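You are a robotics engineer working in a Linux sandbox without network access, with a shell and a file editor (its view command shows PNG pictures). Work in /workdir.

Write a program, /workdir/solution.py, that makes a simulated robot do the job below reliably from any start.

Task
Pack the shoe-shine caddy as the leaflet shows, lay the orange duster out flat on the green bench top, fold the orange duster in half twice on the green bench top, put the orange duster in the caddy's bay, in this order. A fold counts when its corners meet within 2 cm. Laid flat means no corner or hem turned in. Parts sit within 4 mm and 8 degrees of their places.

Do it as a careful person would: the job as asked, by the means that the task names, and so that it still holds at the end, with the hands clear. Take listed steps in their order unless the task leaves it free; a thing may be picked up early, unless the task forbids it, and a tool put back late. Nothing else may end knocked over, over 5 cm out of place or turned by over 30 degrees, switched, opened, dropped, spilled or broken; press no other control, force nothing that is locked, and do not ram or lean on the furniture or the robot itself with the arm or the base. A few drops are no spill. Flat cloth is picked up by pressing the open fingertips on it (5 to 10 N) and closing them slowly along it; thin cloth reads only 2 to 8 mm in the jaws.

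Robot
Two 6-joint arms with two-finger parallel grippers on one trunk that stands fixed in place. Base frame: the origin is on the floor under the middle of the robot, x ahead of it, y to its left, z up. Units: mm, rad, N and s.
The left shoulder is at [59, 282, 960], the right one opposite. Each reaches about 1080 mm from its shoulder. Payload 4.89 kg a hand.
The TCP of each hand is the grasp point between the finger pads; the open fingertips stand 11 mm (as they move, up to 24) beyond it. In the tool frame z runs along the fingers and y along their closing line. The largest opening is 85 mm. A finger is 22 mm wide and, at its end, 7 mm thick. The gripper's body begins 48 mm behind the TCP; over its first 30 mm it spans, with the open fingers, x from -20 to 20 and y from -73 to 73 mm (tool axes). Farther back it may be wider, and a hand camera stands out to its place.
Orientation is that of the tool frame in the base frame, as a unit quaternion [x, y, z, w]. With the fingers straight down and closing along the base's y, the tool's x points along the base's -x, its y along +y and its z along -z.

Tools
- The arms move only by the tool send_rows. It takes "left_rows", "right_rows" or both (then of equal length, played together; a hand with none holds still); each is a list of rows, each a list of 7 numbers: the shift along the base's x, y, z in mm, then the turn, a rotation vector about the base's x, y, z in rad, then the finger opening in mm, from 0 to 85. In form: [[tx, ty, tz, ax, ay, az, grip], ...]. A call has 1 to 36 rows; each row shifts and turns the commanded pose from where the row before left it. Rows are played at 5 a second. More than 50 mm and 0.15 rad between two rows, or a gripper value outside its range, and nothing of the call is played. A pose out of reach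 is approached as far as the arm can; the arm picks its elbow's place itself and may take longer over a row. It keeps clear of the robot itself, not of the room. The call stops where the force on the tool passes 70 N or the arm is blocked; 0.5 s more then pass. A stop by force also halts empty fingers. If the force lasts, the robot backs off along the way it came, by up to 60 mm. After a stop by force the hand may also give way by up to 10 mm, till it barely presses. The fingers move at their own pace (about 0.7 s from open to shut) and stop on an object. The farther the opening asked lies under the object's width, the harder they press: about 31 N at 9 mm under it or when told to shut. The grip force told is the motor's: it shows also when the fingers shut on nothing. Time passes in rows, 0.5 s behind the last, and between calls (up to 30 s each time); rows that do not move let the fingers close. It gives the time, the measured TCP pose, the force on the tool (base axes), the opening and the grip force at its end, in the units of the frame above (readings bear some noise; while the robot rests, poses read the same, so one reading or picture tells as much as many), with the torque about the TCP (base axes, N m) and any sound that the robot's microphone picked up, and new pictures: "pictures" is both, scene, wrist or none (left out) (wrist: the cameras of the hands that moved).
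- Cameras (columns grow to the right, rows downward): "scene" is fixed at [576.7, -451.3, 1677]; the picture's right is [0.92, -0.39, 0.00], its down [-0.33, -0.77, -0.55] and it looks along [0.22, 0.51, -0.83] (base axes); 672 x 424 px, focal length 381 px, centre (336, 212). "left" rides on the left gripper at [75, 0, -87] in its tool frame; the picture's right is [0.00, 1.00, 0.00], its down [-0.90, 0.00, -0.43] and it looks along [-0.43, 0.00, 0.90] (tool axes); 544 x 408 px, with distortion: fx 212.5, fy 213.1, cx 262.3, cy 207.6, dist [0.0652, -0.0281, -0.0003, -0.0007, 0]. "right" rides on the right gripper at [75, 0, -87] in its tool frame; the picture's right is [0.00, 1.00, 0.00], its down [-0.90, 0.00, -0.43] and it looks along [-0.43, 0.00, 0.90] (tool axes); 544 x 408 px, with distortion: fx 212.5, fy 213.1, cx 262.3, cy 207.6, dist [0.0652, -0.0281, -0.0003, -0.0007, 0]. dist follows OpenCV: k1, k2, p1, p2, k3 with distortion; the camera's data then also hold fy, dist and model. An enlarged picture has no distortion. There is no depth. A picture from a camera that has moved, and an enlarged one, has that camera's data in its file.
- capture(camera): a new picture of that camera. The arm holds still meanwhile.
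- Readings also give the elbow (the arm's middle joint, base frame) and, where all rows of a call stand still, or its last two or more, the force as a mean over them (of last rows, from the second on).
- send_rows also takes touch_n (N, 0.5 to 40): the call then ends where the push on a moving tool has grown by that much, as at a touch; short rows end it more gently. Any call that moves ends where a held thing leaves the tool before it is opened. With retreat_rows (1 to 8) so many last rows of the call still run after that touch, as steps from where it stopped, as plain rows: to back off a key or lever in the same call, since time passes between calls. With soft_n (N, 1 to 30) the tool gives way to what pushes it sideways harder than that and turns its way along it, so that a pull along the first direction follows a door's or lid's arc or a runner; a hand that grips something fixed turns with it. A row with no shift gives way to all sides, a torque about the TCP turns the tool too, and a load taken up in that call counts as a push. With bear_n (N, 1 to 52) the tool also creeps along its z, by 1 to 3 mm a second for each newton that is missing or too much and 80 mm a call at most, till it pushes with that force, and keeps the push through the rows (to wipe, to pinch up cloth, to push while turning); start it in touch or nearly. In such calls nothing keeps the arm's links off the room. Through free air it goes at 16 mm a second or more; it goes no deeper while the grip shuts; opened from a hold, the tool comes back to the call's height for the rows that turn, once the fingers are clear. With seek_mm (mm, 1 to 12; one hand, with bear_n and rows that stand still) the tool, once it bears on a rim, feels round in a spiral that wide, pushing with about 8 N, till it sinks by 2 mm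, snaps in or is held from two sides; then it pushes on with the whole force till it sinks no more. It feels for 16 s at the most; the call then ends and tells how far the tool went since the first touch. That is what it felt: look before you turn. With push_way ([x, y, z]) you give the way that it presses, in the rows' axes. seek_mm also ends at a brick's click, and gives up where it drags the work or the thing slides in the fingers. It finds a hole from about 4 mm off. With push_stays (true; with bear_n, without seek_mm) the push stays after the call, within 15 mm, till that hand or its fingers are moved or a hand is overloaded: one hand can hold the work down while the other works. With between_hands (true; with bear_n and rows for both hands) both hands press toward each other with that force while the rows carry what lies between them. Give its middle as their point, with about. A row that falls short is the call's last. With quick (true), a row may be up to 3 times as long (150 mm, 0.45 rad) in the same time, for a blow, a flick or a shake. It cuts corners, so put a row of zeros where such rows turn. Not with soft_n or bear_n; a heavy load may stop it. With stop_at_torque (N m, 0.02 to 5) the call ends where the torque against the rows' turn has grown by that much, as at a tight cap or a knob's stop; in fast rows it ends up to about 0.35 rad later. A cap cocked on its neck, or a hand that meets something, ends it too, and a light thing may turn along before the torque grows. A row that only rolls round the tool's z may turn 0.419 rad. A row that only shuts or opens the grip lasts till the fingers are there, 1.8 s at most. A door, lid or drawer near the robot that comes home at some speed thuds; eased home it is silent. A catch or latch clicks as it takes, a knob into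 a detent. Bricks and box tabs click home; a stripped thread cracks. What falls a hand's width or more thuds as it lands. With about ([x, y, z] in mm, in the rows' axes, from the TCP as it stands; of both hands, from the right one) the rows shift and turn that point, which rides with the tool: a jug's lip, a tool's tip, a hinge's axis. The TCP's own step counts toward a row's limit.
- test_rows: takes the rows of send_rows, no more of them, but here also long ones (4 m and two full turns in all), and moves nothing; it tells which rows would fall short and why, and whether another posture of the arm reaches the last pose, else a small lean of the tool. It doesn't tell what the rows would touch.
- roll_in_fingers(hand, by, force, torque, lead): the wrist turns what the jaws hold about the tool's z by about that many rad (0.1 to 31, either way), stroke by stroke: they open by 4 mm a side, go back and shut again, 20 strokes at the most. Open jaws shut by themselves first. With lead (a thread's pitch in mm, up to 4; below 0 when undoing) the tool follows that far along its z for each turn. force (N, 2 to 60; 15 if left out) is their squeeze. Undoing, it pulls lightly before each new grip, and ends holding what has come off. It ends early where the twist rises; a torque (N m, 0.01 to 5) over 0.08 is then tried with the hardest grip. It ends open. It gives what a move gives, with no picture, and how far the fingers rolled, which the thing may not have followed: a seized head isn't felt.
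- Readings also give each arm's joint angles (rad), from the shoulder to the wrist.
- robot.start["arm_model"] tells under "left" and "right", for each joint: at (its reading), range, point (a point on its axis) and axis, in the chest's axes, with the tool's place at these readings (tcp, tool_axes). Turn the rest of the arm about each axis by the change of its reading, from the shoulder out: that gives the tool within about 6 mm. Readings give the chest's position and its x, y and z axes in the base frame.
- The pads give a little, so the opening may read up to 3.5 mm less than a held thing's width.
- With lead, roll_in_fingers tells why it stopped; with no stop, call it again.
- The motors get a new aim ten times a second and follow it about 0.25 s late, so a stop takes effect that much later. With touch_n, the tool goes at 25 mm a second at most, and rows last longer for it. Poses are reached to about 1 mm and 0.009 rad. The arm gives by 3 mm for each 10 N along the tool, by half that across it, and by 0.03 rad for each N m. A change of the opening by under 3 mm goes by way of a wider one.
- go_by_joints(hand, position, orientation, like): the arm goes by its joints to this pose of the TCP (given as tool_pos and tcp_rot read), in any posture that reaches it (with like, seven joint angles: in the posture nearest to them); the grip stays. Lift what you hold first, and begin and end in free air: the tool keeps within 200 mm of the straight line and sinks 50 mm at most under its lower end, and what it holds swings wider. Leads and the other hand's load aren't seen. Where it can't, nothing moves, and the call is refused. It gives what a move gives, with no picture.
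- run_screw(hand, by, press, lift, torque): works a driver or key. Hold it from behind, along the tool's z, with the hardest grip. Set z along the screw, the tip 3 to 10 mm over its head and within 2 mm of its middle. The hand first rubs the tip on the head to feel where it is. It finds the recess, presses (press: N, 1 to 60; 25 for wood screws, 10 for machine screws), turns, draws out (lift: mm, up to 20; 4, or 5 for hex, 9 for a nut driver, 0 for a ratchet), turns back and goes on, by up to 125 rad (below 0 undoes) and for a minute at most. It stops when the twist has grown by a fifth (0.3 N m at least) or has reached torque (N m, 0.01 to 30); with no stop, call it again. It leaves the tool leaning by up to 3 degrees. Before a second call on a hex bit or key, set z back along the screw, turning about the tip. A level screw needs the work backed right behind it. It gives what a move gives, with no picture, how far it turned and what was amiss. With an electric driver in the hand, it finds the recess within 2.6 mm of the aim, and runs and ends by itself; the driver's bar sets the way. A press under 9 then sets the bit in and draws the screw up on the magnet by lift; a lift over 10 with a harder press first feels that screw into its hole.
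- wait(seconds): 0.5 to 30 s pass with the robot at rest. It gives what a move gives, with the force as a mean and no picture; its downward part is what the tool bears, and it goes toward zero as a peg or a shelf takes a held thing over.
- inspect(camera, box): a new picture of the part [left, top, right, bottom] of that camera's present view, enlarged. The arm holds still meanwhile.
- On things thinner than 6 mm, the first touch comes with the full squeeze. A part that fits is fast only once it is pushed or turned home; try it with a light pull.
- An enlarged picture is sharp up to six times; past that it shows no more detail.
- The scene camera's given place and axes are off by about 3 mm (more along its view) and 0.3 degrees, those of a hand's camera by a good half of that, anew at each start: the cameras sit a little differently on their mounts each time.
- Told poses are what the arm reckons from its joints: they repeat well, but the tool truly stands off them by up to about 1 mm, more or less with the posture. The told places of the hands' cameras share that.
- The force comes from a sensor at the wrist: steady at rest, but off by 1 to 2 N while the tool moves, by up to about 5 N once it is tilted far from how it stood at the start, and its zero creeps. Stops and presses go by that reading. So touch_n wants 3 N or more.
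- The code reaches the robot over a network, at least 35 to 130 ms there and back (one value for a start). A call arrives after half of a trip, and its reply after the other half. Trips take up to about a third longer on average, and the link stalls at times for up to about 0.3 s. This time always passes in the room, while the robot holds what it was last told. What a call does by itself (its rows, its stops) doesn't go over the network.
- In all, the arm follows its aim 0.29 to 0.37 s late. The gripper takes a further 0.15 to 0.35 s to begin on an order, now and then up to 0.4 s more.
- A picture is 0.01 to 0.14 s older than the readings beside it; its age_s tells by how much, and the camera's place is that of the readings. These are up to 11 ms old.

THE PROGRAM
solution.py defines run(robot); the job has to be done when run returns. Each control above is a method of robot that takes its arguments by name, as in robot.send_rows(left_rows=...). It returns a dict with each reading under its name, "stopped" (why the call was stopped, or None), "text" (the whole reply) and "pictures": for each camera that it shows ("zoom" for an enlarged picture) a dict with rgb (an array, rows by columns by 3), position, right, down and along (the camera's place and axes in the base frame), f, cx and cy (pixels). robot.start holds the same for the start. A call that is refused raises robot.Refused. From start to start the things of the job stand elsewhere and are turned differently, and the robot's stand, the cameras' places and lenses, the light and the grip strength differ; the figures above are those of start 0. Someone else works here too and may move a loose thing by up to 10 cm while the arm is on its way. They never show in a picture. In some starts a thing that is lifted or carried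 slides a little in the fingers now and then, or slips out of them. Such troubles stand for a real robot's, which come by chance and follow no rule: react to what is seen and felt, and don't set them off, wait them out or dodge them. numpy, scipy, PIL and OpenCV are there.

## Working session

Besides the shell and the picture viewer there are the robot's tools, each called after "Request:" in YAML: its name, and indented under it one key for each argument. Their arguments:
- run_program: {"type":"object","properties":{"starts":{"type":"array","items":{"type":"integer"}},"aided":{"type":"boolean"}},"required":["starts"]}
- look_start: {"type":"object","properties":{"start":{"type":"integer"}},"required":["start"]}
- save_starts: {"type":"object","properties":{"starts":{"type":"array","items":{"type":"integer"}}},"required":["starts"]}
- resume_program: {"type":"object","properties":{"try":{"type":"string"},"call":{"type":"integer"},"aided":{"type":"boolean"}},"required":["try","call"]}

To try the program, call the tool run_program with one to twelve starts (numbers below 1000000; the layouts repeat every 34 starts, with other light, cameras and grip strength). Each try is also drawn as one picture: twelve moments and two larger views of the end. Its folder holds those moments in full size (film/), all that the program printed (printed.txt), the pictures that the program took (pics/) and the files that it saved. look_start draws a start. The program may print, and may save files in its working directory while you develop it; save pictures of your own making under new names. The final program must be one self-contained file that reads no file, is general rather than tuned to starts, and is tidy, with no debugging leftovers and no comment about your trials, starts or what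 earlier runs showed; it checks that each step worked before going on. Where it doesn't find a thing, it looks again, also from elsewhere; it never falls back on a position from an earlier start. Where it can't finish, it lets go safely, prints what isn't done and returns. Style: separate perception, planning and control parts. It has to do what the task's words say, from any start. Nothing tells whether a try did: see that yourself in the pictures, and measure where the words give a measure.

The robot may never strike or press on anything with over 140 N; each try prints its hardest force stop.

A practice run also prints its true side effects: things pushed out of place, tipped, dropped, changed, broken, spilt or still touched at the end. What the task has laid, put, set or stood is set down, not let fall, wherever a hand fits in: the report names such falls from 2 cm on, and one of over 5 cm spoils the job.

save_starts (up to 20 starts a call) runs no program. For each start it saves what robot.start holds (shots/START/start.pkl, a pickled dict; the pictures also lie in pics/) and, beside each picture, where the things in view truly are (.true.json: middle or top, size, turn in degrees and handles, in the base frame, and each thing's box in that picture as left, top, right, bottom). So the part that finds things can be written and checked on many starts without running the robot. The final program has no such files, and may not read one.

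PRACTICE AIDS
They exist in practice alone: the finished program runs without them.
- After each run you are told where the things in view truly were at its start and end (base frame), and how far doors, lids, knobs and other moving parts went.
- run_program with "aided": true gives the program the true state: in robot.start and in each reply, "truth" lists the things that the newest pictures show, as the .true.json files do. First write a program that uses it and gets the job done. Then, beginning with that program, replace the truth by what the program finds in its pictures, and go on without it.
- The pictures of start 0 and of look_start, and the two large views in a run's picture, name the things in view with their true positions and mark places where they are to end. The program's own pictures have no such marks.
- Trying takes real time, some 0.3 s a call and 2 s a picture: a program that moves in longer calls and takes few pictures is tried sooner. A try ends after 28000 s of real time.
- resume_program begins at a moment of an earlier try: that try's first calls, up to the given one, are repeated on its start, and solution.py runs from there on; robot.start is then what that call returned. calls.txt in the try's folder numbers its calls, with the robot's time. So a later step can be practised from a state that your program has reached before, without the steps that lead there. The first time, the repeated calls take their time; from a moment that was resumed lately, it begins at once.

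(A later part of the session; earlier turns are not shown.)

View /workdir/tmp/a.png

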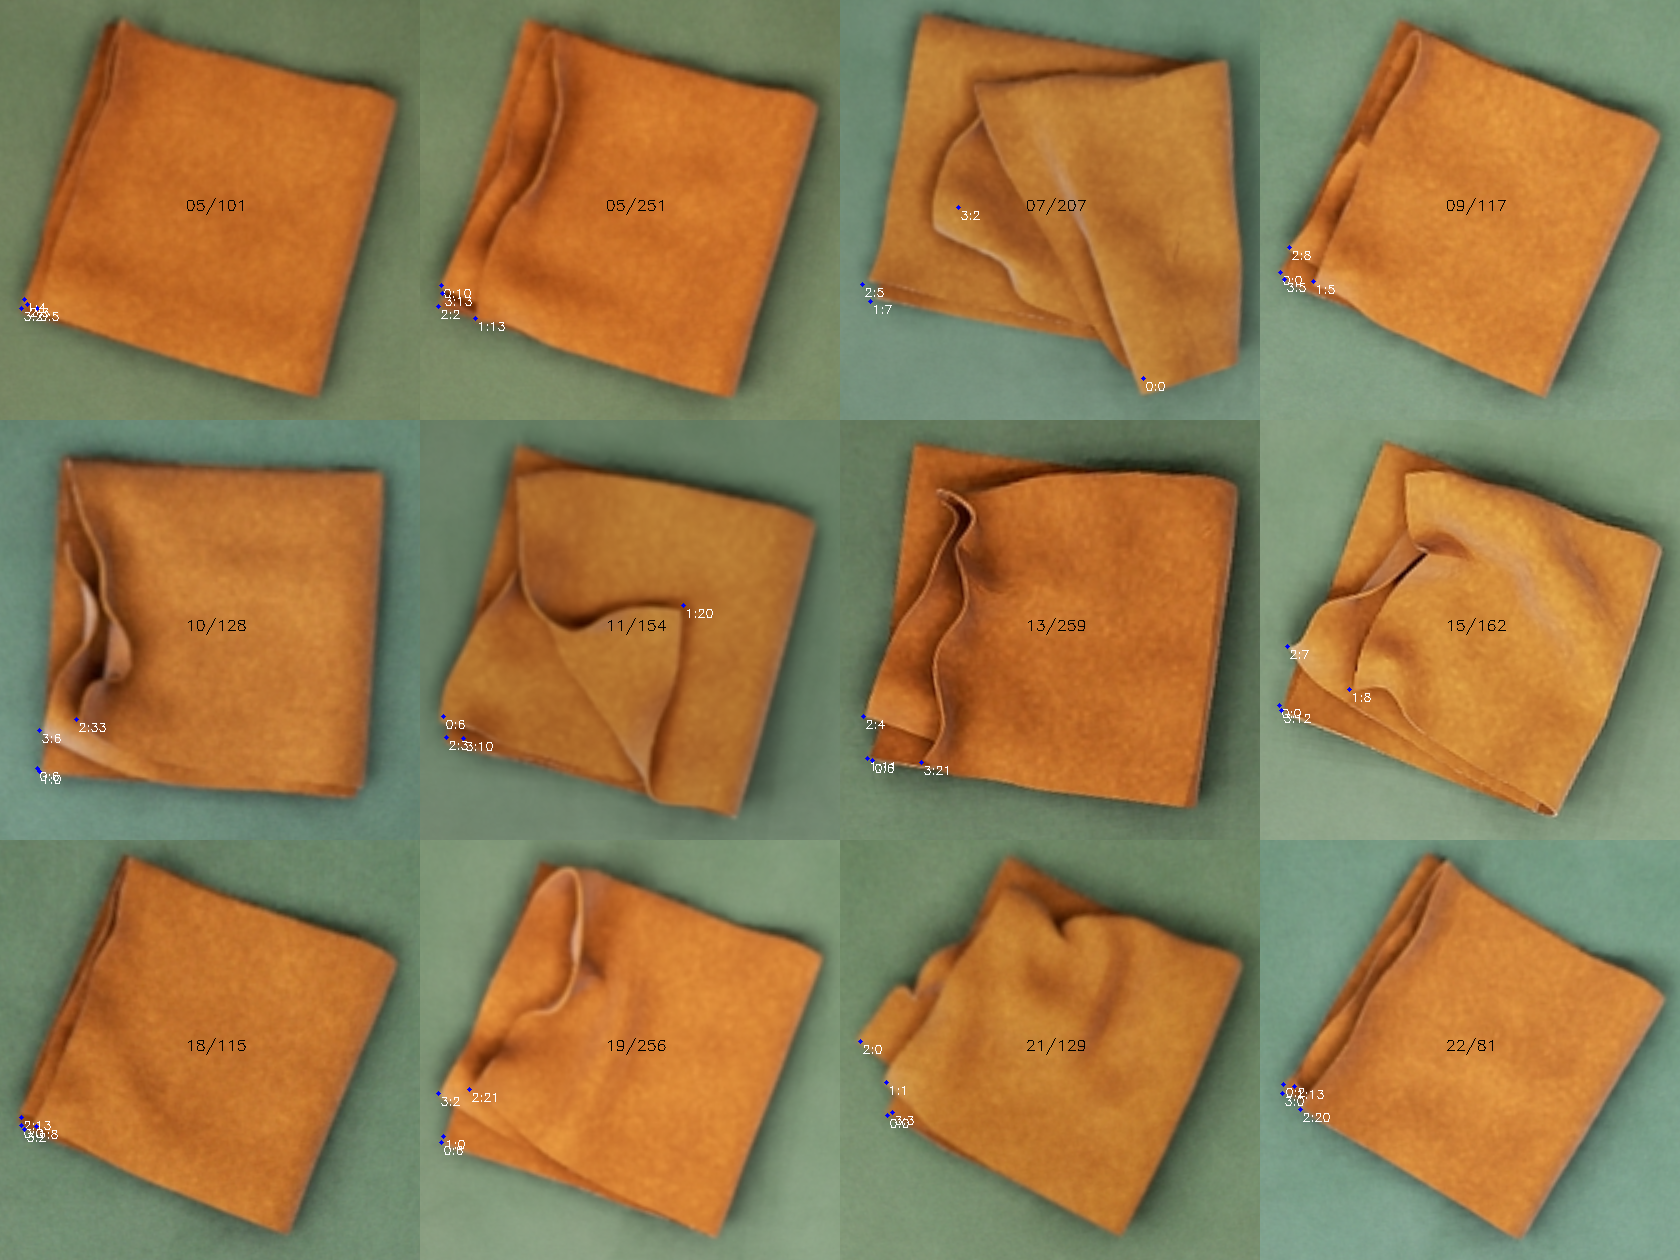

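```bash
cd /workdir; wc -l src/*.py; cat src/f_cloth_plan.py
```

```text
    19 src/a_head.py
   255 src/b_geom.py
   125 src/b_shapes.py
   150 src/c1_see.py
   259 src/c2_things.py
   204 src/c2_z_stray.py
   256 src/c3_cloth.py
    75 src/d_arm.py
   415 src/e_plan.py
   361 src/f_cloth_plan.py
   103 src/g_control.py
   189 src/h_work.py
   217 src/i_pack.py
   317 src/j_cloth.py
    17 src/z_main.py
  2962 total


# ======================================================================================
# Planning: the duster
# ======================================================================================

SIDES = {"left": 1.0, "right": -1.0}
CLOTH_Z = BENCH_Z + 2
ROLL_TILL = 24.0


def fingers_at(arm, point, yaw, width=0.0, lean=(0.0, 0.0), level=False):
    """The pose with the fingertips at a point, leant outward no more than the reach asks for; or None.
    With level, it leans only so that both fingertips stay equally high."""
    outward = unit((point - arm.base)[:2])
    way = heading(yaw) * np.sign(heading(yaw) @ outward) if level else outward
    for extra in np.arange(0, 0.62 if level else 1.1, 0.05):
        pose = Pose(np.zeros(3), yaw, lean + extra * way)
        low_corner = FINGER_HALF * abs(pose.rot[2, 0]) * UP
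        pose = pose.moved(point + low_corner - fingertip(width) * pose.rot[:, 2])
        if arm.reaches(pose) and arm.solve(pose)[0][2] > 0.42:
            return pose
    return None


def tip_of(pose, width=0.0):
    return pose.pos + fingertip(width) * pose.rot[:, 2]


def paths_are_clear(arms, scene, paths, width, margin=4.0):
    """Whether hands that go through their poses in step keep clear of each other and of the things."""
    if any(pose is None for path in paths.values() for pose in path):
        return False
    fixed = [(frame, piece) for frame, piece in scene.things() + scene.room() + [TRUNK] if piece not in (BENCH_TOP, BAY)]
    for poses in zip(*paths.values()):
        poses = dict(zip(paths, poses))
        for hand, pose in poses.items():
            second = arms[other(hand)]
            pieces = arm_pieces(second, poses.get(other(hand)) or parked_pose(second, scene))
            crowded = np.linalg.norm((pose.pos - second.base)[:2]) < 315
            if crowded or clearance(arms[hand], pose, width, fixed + pieces) < margin:
                return False
    return True


def leaning_cost(paths):
    return sum(max(pose.lean @ pose.lean for pose in path) for path in paths.values())


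@dataclass(frozen=True, eq=False)
class Pinch:
    """A hold on the duster: the jaws close along `inward`, from a hem or fold at `edge` into the cloth."""
    edge: np.ndarray
    inward: np.ndarray
    opening: float = 36.0
    outside: float = 0.0  # how far beyond the edge the outer pad comes down
    force: float = 7.0
    step: float = 0.0  # how much lower the outer fingertip has to be, to touch the bench beside a stack
    z: float = CLOTH_Z

    def roll(self, opening):
        return self.step / (max(opening, ROLL_TILL) + 7)

    @property
    def taken(self):
        """The length of cloth that ends up between the pads."""
        return self.opening - self.outside

    def poses(self, arm):
        """The poses that set the open fingertips on it, the camera on one side or the other."""
        point = at(self.edge + (self.opening / 2 - self.outside) * self.inward, self.z)
        yaws = (wound(arm, Pose(point, angle_of(self.inward) + turn)).yaw for turn in (np.pi / 2, -np.pi / 2))
        poses = (fingers_at(arm, point, yaw, self.opening, self.roll(self.opening) * self.inward, True) for yaw in yaws)
        return [pose for pose in poses if pose and hover(arm, pose)]


@dataclass
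class Handling:
    """One hand or two pinch the duster and take it along their paths."""
    pinches: dict
    grips: dict
    paths: dict
    cost: float

    @property
    def force(self):
        return max(pinch.force for pinch in self.pinches.values())

    @property
    def way(self):
        return next(iter(self.pinches.values())).inward


def by_ease(plans):
    return sorted(filter(None, plans), key=lambda plan: plan.cost)


def easiest(plans):
    return next(iter(by_ease(plans)), None)


def best_handling(arms, scene, pinches, paths_for, width=0.0, near=None):
    """The easiest way to take these pinches along paths_for(grips), or None. It may be told where the hands are."""
    handlings = []
    for poses in itertools.product(*(pinch.poses(arms[hand]) for hand, pinch in pinches.items())):
        grips = dict(zip(pinches, poses))
        paths = paths_for(grips)
        whole = {hand: [hover(arms[hand], grips[hand]), grips[hand], *paths[hand]] for hand in grips}
        if paths_are_clear(arms, scene, whole, max(width, *(pinch.opening for pinch in pinches.values()))):
            cost = sum(6 * grips[hand].lean @ grips[hand].lean + max(strain(arms[hand], pose) for pose in path) / 8
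                       + (near[hand].turn_to(grips[hand]) + np.linalg.norm(near[hand].pos - grips[hand].pos) / 300 if near else 0)
                       for hand, path in whole.items())
            handlings.append(Handling(pinches, grips, paths, cost + leaning_cost(paths)))
    return easiest(handlings)


@dataclass(frozen=True, eq=False)
class Site:
    """A free square of the bench, on which the duster is drawn out."""
    middle: np.ndarray
    yaw: float

    # Where the fingertips pass as they draw it toward the robot: ahead of the middle, and over the bench.
    # They sink slowly while the lower hem lands, so that it trails and is not tucked under.
    DRAW = ((195, 285), (185, 255), (105, 215), (20, 172), (-50, 95), (-110, 14))

    def point(self, ahead, left, height):
        return at(self.middle + turn2(self.yaw) @ (ahead, left), BENCH_Z + height)

    def paths(self, arms, yaws, span, stations):
        """Each hand's poses through some stations, the two a span apart."""
        return {hand: [fingers_at(arms[hand], self.point(ahead, SIDES[hand] * span / 2, height), yaw)
                       for ahead, height in stations] for hand, yaw in yaws.items()}


def find_sites(arms, scene, near):
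    """Sites that both hands can work on, the best first; those beside `near` are liked better."""
    half = DUSTER_SIDE / 2
    rim = Prism(half, half, 0, 0).rim(0)[:, :2]
    rim = np.linspace(rim, np.roll(rim, 1, 0), 7).reshape(-1, 2)
    roomy = []
    for middle in Grid(scene.bench + half, scene.bench + BENCH_SIZE - half, 25.0).points(0)[..., :2].reshape(-1, 2):
        for yaw in (-0.5, -0.25, 0.0, 0.25, 0.5) if abs(middle[1]) < 520 and 400 < middle[0] < 900 else ():
            points = middle + rim @ turn2(yaw).T
            if scene.on_bench(points, 40).all():
                points = np.c_[points, np.full(len(points), BENCH_Z + 10)]
                room = min(piece.distance(into(frame, points)).min() for frame, piece in scene.things())
                if room > 35:
                    roomy.append((Site(middle, yaw), room))

    def cost(site, room):
        far = max(np.linalg.norm((site.point(half, SIDES[hand] * half, 0) - arms[hand].base)[:2]) for hand in HANDS)
        close = min(np.linalg.norm((site.point(-half, y, 0) - arm.base)[:2]) for arm in arms.values() for y in (-half, 0, half))
        across = scene.side_of(site.middle) != scene.side_of(near)
        return ((max(far - 840, 0) / 100) ** 2 + (max(370 - close, 0) / 50) ** 2 + (max(90 - room, 0) / 50) ** 2
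                + 1.5 * across + site.yaw ** 2)

    def workable(site):
        yaws = {hand: site.yaw - SIDES[hand] * np.pi / 2 for hand in HANDS}
        return paths_are_clear(arms, scene, site.paths(arms, yaws, DUSTER_SIDE, site.DRAW), 40, 15)

    def within_reach(site):
        corners = {hand: site.point(half + 10, SIDES[hand] * half, 0)[:2] for hand in HANDS}
        return all(Pinch(corner, unit(site.middle - corner)).poses(arms[hand]) for hand, corner in corners.items())

    sites = [site for site, _ in sorted(roomy, key=lambda one: cost(*one))]
    return filter(workable, itertools.chain(filter(within_reach, sites), sites))


def corner_pinches(corner, toward):
    """Pinches at a corner, the best first, each with the way of the hem that leads from it toward a point."""
    if corner.before @ corner.after > 0.5 or corner.score < 0.15:
        along = left_of(corner.inward) * np.sign(left_of(corner.inward) @ (toward - corner.tip))
        return [(Pinch(corner.tip, corner.inward, opening), along) for opening in (44.0, 54.0)]
    hems = [turn2(turn) @ corner.inward for turn in (np.pi / 4, -np.pi / 4)]
    inward, along = sorted(hems, key=lambda hem: hem @ (toward - corner.tip))
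    pinches = (Pinch(corner.tip + ALONG_HEM * along, inward), Pinch(corner.tip, corner.inward, 44.0),
               Pinch(corner.tip + ALONG_HEM * inward, along))
    return [(pinch, along) for pinch in pinches]


def plan_spread(arms, scene, site, left, right, misses):
    """Lift the duster by two corners till it hangs over the site, and draw it out there.
    A hand that has missed a corner tries another pinch."""
    pinches, hems = {}, {}
    for hand, corner, second in (("left", left, right), ("right", right, left)):
        within_reach = [one for one in corner_pinches(corner, second.tip) if one[0].poses(arms[hand])]
        if not within_reach:
            return None
        pinches[hand], hems[hand] = within_reach[misses[hand] % len(within_reach)]

    def paths_for(grips):
        tips = {hand: tip_of(pose)[:2] for hand, pose in grips.items()}
        middle, line = (tips["left"] + tips["right"]) / 2, tips["left"] - tips["right"]
        turn = wrap(site.yaw + np.pi / 2 - angle_of(line))
        turns = {hand: turn + wrap(angle_of(line) - angle_of(-SIDES[hand] * hems[hand])) for hand in HANDS}
        goal = site.point(site.DRAW[0][0], 0, 0)[:2]
        lift = {hand: [fingers_at(arms[hand], at(middle + share * (goal - middle) + SIDES[hand] * turn2(share * turn) @ line / 2,
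                                                 BENCH_Z + height), grips[hand].yaw + share * turns[hand])
                       for share, height in ((0, 60), (0.1, 200), (0.3, 290), (0.55, 300), (0.8, 300))] for hand in HANDS}
        draw = site.paths(arms, {hand: grips[hand].yaw + turns[hand] for hand in HANDS}, np.linalg.norm(line), site.DRAW)
        return {hand: lift[hand] + draw[hand] for hand in HANDS}

    return best_handling(arms, scene, pinches, paths_for)


def pair_promise(duster, a, b):
    """How likely two tips are to be the ends of one hem, and to leave the duster flat when spread."""
    distance = np.linalg.norm(a.tip - b.tip)
    if distance < 95:
        return 0.0
    ends = [np.linalg.norm(duster.outline - corner.tip, axis=1).argmin() for corner in (a, b)]
    around = abs(wrap(ends[0] - ends[1], len(duster.outline)))
    one_hem = abs(around - DUSTER_SIDE) < 25 and distance > 0.85 * around
    return ((0.06 + a.score) * (0.06 + b.score) * min(distance / 180, 1.0)
            * (3.0 if one_hem else 0.05 if distance > DUSTER_SIDE + 15 else 1.0))


def plan_spreads(arms, scene, site, duster, misses, sideways):
    """Two-handed spreads that can be done, the most promising first. The far corners are liked best:
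    they trailed in the last spread, and to draw the duster out by them turns it over.
    Taken sideways instead, it lands on another hem."""
    def promise(a, b):
        trailing = np.clip(((a.tip + b.tip) / 2 - duster.middle) @ heading(site.yaw) / 130, -1, 1)
        liking = 8.0 ** -abs(trailing) if sideways else (8.0 if duster.open else 2.0) ** trailing
        return pair_promise(duster, a, b) * (1 + 0.4 * unit(a.tip - b.tip) @ across) * liking

    across = left_of(heading(site.yaw))
    pairs = [(a, b) for a, b in itertools.permutations(duster.corners[:8], 2)
             if unit(a.tip - b.tip) @ across > -0.3 and promise(a, b) > 0]
    pairs.sort(key=lambda pair: -promise(*pair))
    beside = scene.side_of(duster.middle) == scene.side_of(site.middle)
    return filter(None, (plan_spread(arms, scene, site, *pair, misses) for pair in pairs[:24] if beside))


def plan_move(arms, scene, site, pinch):
    """Take the duster up with one hand and draw it out over the site, passing over the bay if need be.
    Drawn across the site's near half, it lies best for both hands."""
    def handling(hand, start, end):
        points = [at(pinch.edge, BENCH_Z + 80), at(pinch.edge, BENCH_Z + 330)]
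        sides = scene.side_of(pinch.edge), scene.side_of(site.middle)
        if sides[0] != sides[1]:
            points += [out_of(scene.caddy, (-120, 190 * side, 400)) for side in (sides[0], 0, sides[1])]
        points += [site.point(*np.add(start, share * np.subtract(end, start)), height)
                   for share, height in ((0, 370), (0.3, 230), (0.62, 110), (1, 14))]
        pans = np.array([angle_of(point - arms[hand].base) for point in points])
        return best_handling(arms, scene, {hand: pinch}, lambda grips: {
            hand: [fingers_at(arms[hand], point, grips[hand].yaw + pan) for point, pan in zip(points, pans - pans[0])]})

    inner = -np.sign(site.middle[1])
    draws = [((-20, -100 * inner), (-60, 100 * inner))] + [((70, y * inner), (-110, y * inner)) for y in (70, 0, -70)]
    return next(filter(None, (easiest(handling(hand, *draw) for hand in HANDS) for draw in draws)), None)


def plan_lowering(arms, scene, site, hand, start):
    """Poses that lay down what hangs from a hand: on the site if it can, else close by, else none."""
    tip = tip_of(start)
    inward = unit((arms[hand].base - tip)[:2])
    goals = [site.point(-60, aside * SIDES[hand], 0) for aside in (0, 70, 130)] + [tip[:2] + 60 * inward, tip]
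    paths = ([fingers_at(arms[hand], at(xy, z), start.yaw) for xy, z in
              (((tip[:2] + goal[:2]) / 2, tip[2]), (goal, BENCH_Z + 70), (goal, scene.floor_at(goal) + 14))] for goal in goals)
    return next((path for path in paths if paths_are_clear(arms, scene, {hand: path}, 40)), [start])


STROKE = dict(shut=12.0, wide=84.0, clear=2.0, force=6.0)


def plan_strokes(arms, scene, rims, outward, near=None, z=CLOTH_Z):
    """Each hand holds the duster down with one fingertip while the other, just clear of it,
    strokes what is curled up or turned in out to a point of the rim; or None."""
    shut, wide = STROKE["shut"], STROKE["wide"]
    pinches = {hand: Pinch(rim, -outward, shut, shut - wide, STROKE["force"], step=-STROKE["clear"], z=z)
               for hand, rim in rims.items()}
    shift = at((wide - shut) / 2 * outward, fingertip(wide) - fingertip(shut))
    return best_handling(arms, scene, pinches, lambda grips: {hand: [grip.moved(shift)] for hand, grip in grips.items()}, wide, near)


def plan_stroke(arms, scene, rim, outward, z=CLOTH_Z, near=None):
    """One stroke by either hand, aslant if need be; or None."""
    plans = (easiest(plan_strokes(arms, scene, {hand: rim}, turn2(slant) @ outward, near, z) for hand in HANDS)
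             for slant in (0, 0.4, -0.4, 0.8, -0.8))
    return next(filter(None, plans), None)


def plan_turn(arms, scene, pinches, length, style):
    """Turn the pinched hem over like a page, to lie so far from where it is; or None."""
    def path(hand, grip):
        pinch = pinches[hand]
        radius = length / 2 - pinch.taken
        for share in np.linspace(0, 1, 9)[1:]:
            ahead = length / 2 - radius * np.cos(np.pi * share) - style["short"] * share
            height = style["low"] * share + style["high"] * radius * np.sin(np.pi * share)
            yield fingers_at(arms[hand], at(pinch.edge + ahead * pinch.inward, CLOTH_Z + height), grip.yaw,
                             lean=-style["pitch"] * share * pinch.inward)

    return best_handling(arms, scene, pinches, lambda grips: {hand: list(path(hand, grip)) for hand, grip in grips.items()})


FIRST = dict(opening=36.0, pitch=0.0, low=10.0, short=12.0, high=0.8)


def plan_first_fold(arms, scene, site, duster):
    """Both hands take the far corners over to the near ones, or else the other way.
    It is done in a way that leaves the second fold within reach; or None."""
    def handling(tips, hands):
        along, way = unit(tips[1] - tips[0]), unit(tips[2] + tips[3] - tips[0] - tips[1])
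        edges = tips[0] + ALONG_HEM * along, tips[1] - ALONG_HEM * along
        return plan_turn(arms, scene, {hand: Pinch(edge, way, FIRST["opening"]) for hand, edge in zip(hands, edges)}, DUSTER_SIDE, FIRST)

    def leads_on(fold):
        halved = Duster.oblong(duster.middle + DUSTER_SIDE / 4 * fold.way, fold.way, DUSTER_SIDE / 2, DUSTER_SIDE)
        return any(plan_second_folds(arms, scene, halved, -fold.way))

    folds = by_ease(handling(np.roll(duster.tips, first, 0), hands) for first in range(4) for hands in (HANDS, HANDS[::-1]))
    return next((fold for sense in (-1, 1) for fold in folds
                 if sense * fold.way @ heading(site.yaw) > 0.7 and leads_on(fold)), None)


TURN = dict(opening=48.0, outside=5.0, force=14.0, pitch=0.8, low=12.0, short=5.0, high=0.85, shift=12.0, step=2.0)


def plan_second_folds(arms, scene, duster, spine):
    """One hand takes both layers at a short end and turns it over.
    Gives the ways to do so that leave the bay within reach; first that with the new fold toward the caddy."""
    def handling(hand, start, end):
        pinch = Pinch(start + TURN["shift"] * spine, unit(end - start), TURN["opening"], TURN["outside"], TURN["force"], step=TURN["step"])
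        return plan_turn(arms, scene, {hand: pinch}, np.linalg.norm(end - start), TURN)

    def leads_on(fold):
        packet = Duster.oblong(duster.middle + DUSTER_SIDE / 4 * fold.way, spine, DUSTER_SIDE / 2, DUSTER_SIDE / 2)
        return plan_stow(arms, scene, packet, fold.way)

    ends = sorted(duster.side_middles[int(duster.sides[1] < duster.sides[0])::2], key=lambda end: abs(into(scene.caddy, at(end, 0))[1]))
    folds = (easiest(handling(hand, *pair) for hand in HANDS) for pair in (ends, ends[::-1]))
    return filter(leads_on, filter(None, folds))


STOW = dict(opening=56.0, outside=6.0, force=12.0, step=4.5, over=50.0, low=8.0, ahead=12.0, pitch=0.0)


def plan_stow(arms, scene, duster, way):
    """Pinch the second fold, which lies opposite to a way, and draw the duster by it over the wall into the bay; or None.
    It never hangs free, so that its layers stay on each other."""
    rims, outward = duster.lanes(-way)
    pinch = Pinch(rims[1], -outward, STOW["opening"], STOW["outside"], STOW["force"], step=STOW["step"])
    held = pinch.edge + pinch.taken * pinch.inward
    side = np.sign(into(scene.caddy, at(duster.middle, 0))[1])

    def handling(hand, turn):
        over, end = STOW["over"], pinch.taken - DUSTER_SIDE / 4 - STOW["ahead"]
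        entry = [out_of(scene.caddy, (BAY.middle[0], side * y, z))
                 for y, z in ((170 + 35 * abs(turn), over), (130, over), (30, over), (end, CADDY_FLOOR + STOW["low"]))]
        lift = [at(held, BENCH_Z + 15), at(held + 15 * outward, BENCH_Z + over)]
        stations = list(zip([*lift, (lift[-1] + entry[0]) / 2, *entry], (0, 0, 0.5, 1, 1, 1, 1), (0, 1, 1, 1, 1, 1, 0)))
        return best_handling(arms, scene, {hand: pinch}, lambda grips: {
            hand: [fingers_at(arms[hand], point, grips[hand].yaw + share * turn, lean=STOW["pitch"] * steep * turn2(share * turn) @ pinch.inward)
                   for point, share, steep in stations]})

    turn = wrap(angle_of(side * scene.caddy[:2, 1]) - angle_of(pinch.inward))
    turns = [one for one in turn + np.array([-2, 0, 2]) * np.pi if abs(one) < 3.9]
    return easiest(handling(hand, turn) for hand in HANDS for turn in turns)
```

```bash
cd /workdir; cat src/j_cloth.py src/z_main.py
```

```text
# ======================================================================================
# The job: the duster
# ======================================================================================

GLIDE = dict(step=35)


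class ClothHands:
    """What the hands do with cloth: pinch, carry, release, wipe and pat."""

    def __init__(self, place):
        self.place, self.hands, self.arms = place, place.hands, place.arms
        self.misses = dict.fromkeys(HANDS, 0)  # pinches in a row that each hand has lost

    def press_down(self, openings, force, **options):
        for _ in range(3):
            self.hands.work_jaws({hand: [opening] * 4 for hand, opening in openings.items()},
                                 bear_n=force, push_way=DOWN, **options)
            if min(self.hands.force(hand)[2] for hand in openings) > 0.6 * force:
                break

    def set_on(self, handling):
        """Bring the fingertips down on the cloth, and press."""
        hands, grips = self.hands, handling.grips
        openings = {hand: pinch.opening for hand, pinch in handling.pinches.items()}
        self.place.bring({hand: hover(self.arms[hand], grip) for hand, grip in grips.items()}, max(openings.values()))
        hands.move({hand: [grip.moved(25 * UP)] for hand, grip in grips.items()}, opening=openings)
        hands.move({hand: [grip.moved(3 * UP)] for hand, grip in grips.items()}, step=8, touch_n=10)
        self.press_down(openings, handling.force)

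    def slide_jaws(self, handling, last, step):
        """Change the openings while pressing down. The inner fingertips stay where they are."""
        count = 1 + int(min(abs(pinch.opening - last) for pinch in handling.pinches.values()) / step)
        rows = {}
        for hand, pinch in handling.pinches.items():
            widths = np.linspace(pinch.opening, last, count)
            rows[hand] = np.array([[*pinch.inward * (a - b) / 2, fingertip(b) - fingertip(a),
                                    *left_of(pinch.inward) * (pinch.roll(a) - pinch.roll(b)), 0, b]
                                   for a, b in zip(widths, widths[1:])])
        self.hands.send(rows, bear_n=handling.force, push_way=DOWN)

    def take(self, handling):
        """Press the open fingertips on the cloth and close them along it."""
        hands, grips = self.hands, handling.grips
        note("plan", None, handling)
        self.set_on(handling)
        self.slide_jaws(handling, 9.0, 3.3)
        hands.work_jaws({hand: [0] for hand in grips})
        for _ in range(3):
            if min(hands.squeeze(hand) for hand in grips) < 12:
                hands.send({hand: np.tile([0, 0, 0.4, 0, 0, 0, 0], (4, 1)) for hand in grips})
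        note("pinched", None, handling)
        self.check_hold(grips)

    def stroke(self, handling):
        if handling:
            self.set_on(handling)
            self.slide_jaws(handling, STROKE["wide"], 6.0)
            self.draw_back(handling.grips)

    def stroke_on(self, rims, outward, z=CLOTH_Z):
        """Stroke out what the hands have just let go."""
        self.stroke(plan_strokes(self.arms, self.place.scene, rims, outward, {hand: self.hands.pose(hand) for hand in rims}, z))

    def stroke_out(self, rim, outward, depth, z=CLOTH_Z):
        """Stroke out a flap that falls short of a point of the rim by so much."""
        for back in (0,) if depth < 27 else (min(2 * depth - 45, 35), 0):
            near = {hand: self.hands.pose(hand) for hand in HANDS}
            self.stroke(plan_stroke(self.arms, self.place.scene, rim - back * outward, outward, z, near))

    def check_hold(self, hands):
        empty = [hand for hand in hands if not self.hands.holds(hand)]
        for hand in empty:
            self.misses[hand] += 1
        if empty:
            raise Trouble("it is not in the jaws")

    def carry(self, paths, step=35):
        try:
            self.place.follow(paths, step=step, rest=2)
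        finally:
            self.check_hold(paths)

    def draw_back(self, hands):
        """Draw the fingers back along themselves."""
        poses = {hand: self.hands.pose(hand) for hand in hands}
        self.hands.move({hand: [pose.moved(-50 * pose.rot[:, 2])] for hand, pose in poses.items()}, step=17)

    def release(self, hands):
        self.hands.work_jaws({hand: [27, 27] for hand in hands})
        self.draw_back(hands)

    def unpinch(self, handling):
        """Open the jaws as they were closed, so that the ruck between them lies down again, and lift them."""
        hands, rows = self.hands, {}
        for hand, pinch in handling.pinches.items():
            inward = turn2(hands.pose(hand).yaw - handling.grips[hand].yaw) @ pinch.inward
            rows[hand] = np.array([[*-inward * pinch.opening / 8, 0, 0, 0, 0, share * pinch.opening]
                                   for share in (0.3, 0.55, 0.8, 1.05)])
        hands.send(rows)
        hands.move({hand: [hands.pose(hand).moved(30 * UP)] for hand in rows}, step=15)
        for hand in rows:
            self.place.rise(hand, 60)

    def let_go(self, site):
        """Set down whatever the jaws still hold, and lift the hands clear."""
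        hands = self.hands
        if holding := [hand for hand in HANDS if hands.holds(hand)]:
            hand = max(holding, key=hands.width)
            hands.work_jaws({other(hand): [40, 40]})
            if hands.pose(hand).pos[2] > BENCH_Z + 70:
                self.place.rise(other(hand), 60)
                self.place.park(other(hand))
                hands.move({hand: plan_lowering(self.arms, self.place.scene, site, hand, hands.pose(hand))}, step=35, rest=2)
        hands.work_jaws({hand: [40, 40] for hand in HANDS})
        for hand in HANDS:
            if hands.pose(hand).pos[2] < BENCH_Z + 100:
                self.place.rise(hand, 80)


class Folder:
    """Lays the duster flat, folds it twice and puts it in the bay."""

    ROUNDS, SPREADS = 5, 24

    def __init__(self, place):
        self.place, self.hands, self.scene, self.arms = place, place.hands, place.scene, place.arms
        self.cloth = ClothHands(place)
        self.expected = out_of(self.scene.caddy, (-30, 290, 0))[:2]
        self.site = None
        self.slack = 0.0  # a fold is judged less strictly each time that it has to be done over

    def look(self, thickness=2.0):
        """Find the duster, first where it should be."""
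        spots = [self.expected] + [out_of(self.scene.caddy, (x, y, 0))[:2] for x, y in
                                   ((-30, 290), (-30, -290), (-60, 0), (-30, 560), (220, 400), (-30, -480), (220, -380))]
        for spot in spots:
            for distance in (420, 490):
                hand = self.place.nearer_hand(spot)
                aim = spot + 0.1 * distance * unit(self.arms[hand].base[:2] - spot)
                sights = self.place.look(hand, aim, distance) or self.place.look(other(hand), aim, distance)
                duster = find_duster(sights[0], self.scene, self.scene.floor_at(spot) + thickness) if sights else None
                if duster is None:
                    break
                self.expected = spot = duster.middle
                if duster.whole or distance > 420:
                    note("seen", None, duster)
                    return duster
        raise Trouble("the duster is not to be seen")

    def recover(self, trouble):
        print(f"duster: {trouble}; looking again")
        self.cloth.let_go(self.site)

    def stretch(self, yaws, station):
        """Draw the hands apart till the cloth between them is taut; gives their span then."""
        hands, site = self.hands, self.site
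        across = at(left_of(heading(site.yaw)), 0)

        def span():
            return (tip_of(hands.pose("left")) - tip_of(hands.pose("right"))) @ across

        def pull():
            return (hands.force("right") - hands.force("left")) @ across / 2

        slack = pull()
        for _ in range(6):
            paths = site.paths(self.arms, yaws, min(span() + 90, 375), [station])
            if span() > 370 or not paths_are_clear(self.arms, self.scene, paths, 0):
                break
            hands.move(paths, step=2.5, touch_n=3)
            hands.work_jaws({hand: [0, 0, 0] for hand in HANDS})
            self.cloth.check_hold(HANDS)
            if pull() - slack > 1.5:
                return span() - (pull() - slack - 1.0) / 0.6
        return span()

    def spread(self, handling):
        site, cloth = self.site, self.cloth
        cloth.take(handling)
        cloth.carry({hand: path[:1 - len(site.DRAW)] for hand, path in handling.paths.items()})
        self.expected, cloth.misses = site.middle, dict.fromkeys(HANDS, 0)
        yaws = {hand: path[-1].yaw for hand, path in handling.paths.items()}
        span = self.stretch(yaws, site.DRAW[0])
        draws = (site.paths(self.arms, yaws, width, site.DRAW) for width in np.arange(span, 90, -20))
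        planned = {hand: path[-len(site.DRAW):] for hand, path in handling.paths.items()}
        cloth.carry(next((paths for paths in draws if paths_are_clear(self.arms, self.scene, paths, 30)), planned), step=GLIDE['step'])
        outward = -heading(site.yaw)
        rims = {hand: tip_of(self.hands.pose(hand))[:2] + 42 * outward for hand in HANDS}
        cloth.release(HANDS)
        if span > 200:
            cloth.stroke_on(rims, outward)

    def move_over(self, duster):
        """Take the duster up by some spot of its edge, and draw it out over the site."""
        outline = duster.outline
        for tried, i in enumerate(self.place.chance.integers(len(outline), size=40)):
            inward = left_of(unit(outline[(i + 12) % len(outline)] - outline[i - 12]))
            edge = outline[i] + 1.5 * max(tried - 10, 0) * inward
            pinch = Pinch(edge, inward, 50.0, z=self.scene.floor_at(edge) + 2)
            if handling := plan_move(self.arms, self.scene, self.site, pinch):
                self.cloth.take(handling)
                self.cloth.carry(handling.paths)
                self.cloth.unpinch(handling)
                self.expected = self.site.middle
                return
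        raise Trouble("it can't be taken up")

    def smooth_out(self, duster):
        """Stroke out the hems and corners that are turned in on top, as the near ones always are.
        What is tucked under comes on top when the duster is turned over."""
        for _ in range(2):
            flaws = [flaw for flaw in duster.flaws if flaw.depth > FLAT] if FLAT < duster.turned_in < 30 else []
            if not flaws or not all(flaw.way @ heading(self.site.yaw) < -0.3 or duster.flap_shows(flaw)
                                    for flaw in flaws if flaw.depth > max(flaw.depth for flaw in flaws) - 1):
                break
            flaw = max(flaws, key=lambda flaw: flaw.depth - 4 * flaw.way @ heading(self.site.yaw))
            note("flaw", None, flaw, self.site)
            for rim, depth in flaw.spots:
                if depth > 0.7 * FLAT:
                    self.cloth.stroke_out(rim, flaw.way, depth)
            duster = self.look()
        return duster

    def flatten(self):
        """Spread and wipe the duster till it lies flat; gives the plan of its first fold."""
        best, stale, opened = 0.0, 0, 0
        for count in range(self.SPREADS):
            duster = self.look()
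            self.site = self.site or next(find_sites(self.arms, self.scene, duster.middle), None)
            if self.site is None:
                raise Trouble("there is no room to lay the duster out")
            try:
                duster = self.smooth_out(duster)
                if duster.turned_in <= FLAT + max(count - 10, 0) / 2 and (fold := plan_first_fold(self.arms, self.scene, self.site, duster)):
                    return fold
                best, stale = (duster.share, 0) if duster.share > min(best + 0.03, 0.85) else (best, stale + 1)
                opened = (opened + 1) * duster.open
                spreads = plan_spreads(self.arms, self.scene, self.site, duster, self.cloth.misses, opened % 3 == 2)
                spreads = list(itertools.islice(spreads, 1 + (stale == 2)))
                if spreads and stale < 4:
                    self.spread(spreads[-1])
                else:
                    best = 0.0
                    self.move_over(duster)
            except Trouble as trouble:
                self.recover(trouble)
        raise Trouble("the duster does not lie flat")

    def neaten(self, way, length, thickness):
        """Stroke out what is turned back at the side that has just been folded a way, and check the fold."""
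        for last in (False, False, False, True):
            duster = self.look(thickness)
            note("neaten", None, duster, way, length, self)
            if duster.misfit(length, DUSTER_SIDE / 2) > 25:
                break
            rims, outward = duster.lanes(way)
            curls = [duster.curl(rim, outward) for rim in rims]
            if max(curls) < (20 if last else 14):
                if duster.is_folded(length, self.slack):
                    return duster
                break
            for rim, curl in zip(rims, curls):
                if curl >= 14 and not last:
                    self.cloth.stroke_out(rim, outward, curl, BENCH_Z + thickness)
        raise Trouble("it is not folded neatly")

    def fold_once(self, fold):
        self.cloth.take(fold)
        self.cloth.carry(fold.paths, step=25)
        self.cloth.release(HANDS)
        self.cloth.stroke_on({hand: pinch.edge + DUSTER_SIDE * pinch.inward for hand, pinch in fold.pinches.items()}, fold.way, CLOTH_Z + 1)
        self.expected = self.expected + DUSTER_SIDE / 4 * fold.way
        return self.neaten(fold.way, DUSTER_SIDE, 4)

    def fold_again(self, duster, spine):
        """Fold the halved duster across its spine; gives how it lies then, and the way that its end was turned."""
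        fold = next(plan_second_folds(self.arms, self.scene, duster, spine), None)
        if fold is None:
            raise Trouble("the second fold is out of reach")
        self.cloth.take(fold)
        self.cloth.carry(fold.paths, step=25)
        note("laid", None, fold)
        self.cloth.release(fold.paths)
        note("turned", None, fold, spine)
        self.expected = self.expected + DUSTER_SIDE / 4 * fold.way
        return self.neaten(fold.way, DUSTER_SIDE / 2, 8), fold.way

    def stow(self, duster, way, spine):
        self.place.check_caddy(self.place.nearer_hand(self.scene.caddy[:2, 3]))
        handling = plan_stow(self.arms, self.scene, duster, way)
        if handling is None:
            raise Trouble("there is no way to the bay")
        self.cloth.take(handling)
        self.cloth.carry(handling.paths, step=20)
        note("laid", None, handling)
        self.cloth.unpinch(handling)
        self.expected = out_of(self.scene.caddy, at(BAY.middle, 0))[:2]
        duster = self.look(8)
        note("stowed", None, handling, duster, self, way, spine)
        if not duster.lies_in_bay(self.scene.caddy):
            raise Trouble("it does not lie folded in the bay")

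    def finish(self):
        for _ in range(self.ROUNDS):
            fold = self.flatten()
            note("flat")
            try:
                self.stow(*self.fold_again(self.fold_once(fold), -fold.way), -fold.way)
                return
            except Trouble as trouble:
                self.recover(trouble)
                self.slack += 1.0
        raise Trouble("the duster is not folded in the bay")



# ======================================================================================
# The whole job
# ======================================================================================

def run(robot):
    place = Workplace(robot)
    try:
        place.get_bearings()
        Packer(place).pack()
        Folder(place).finish()
        print("Done: the caddy is packed, and the duster lies folded in its bay.")
    except (Trouble, robot.Refused) as trouble:
        place.let_go()
        undone = [f"packing the {part.name}" for part in place.scene.loose] + ["folding and stowing the duster"]
        print(f"Stopped: {trouble}. Not done: {', '.join(undone)}.")
```

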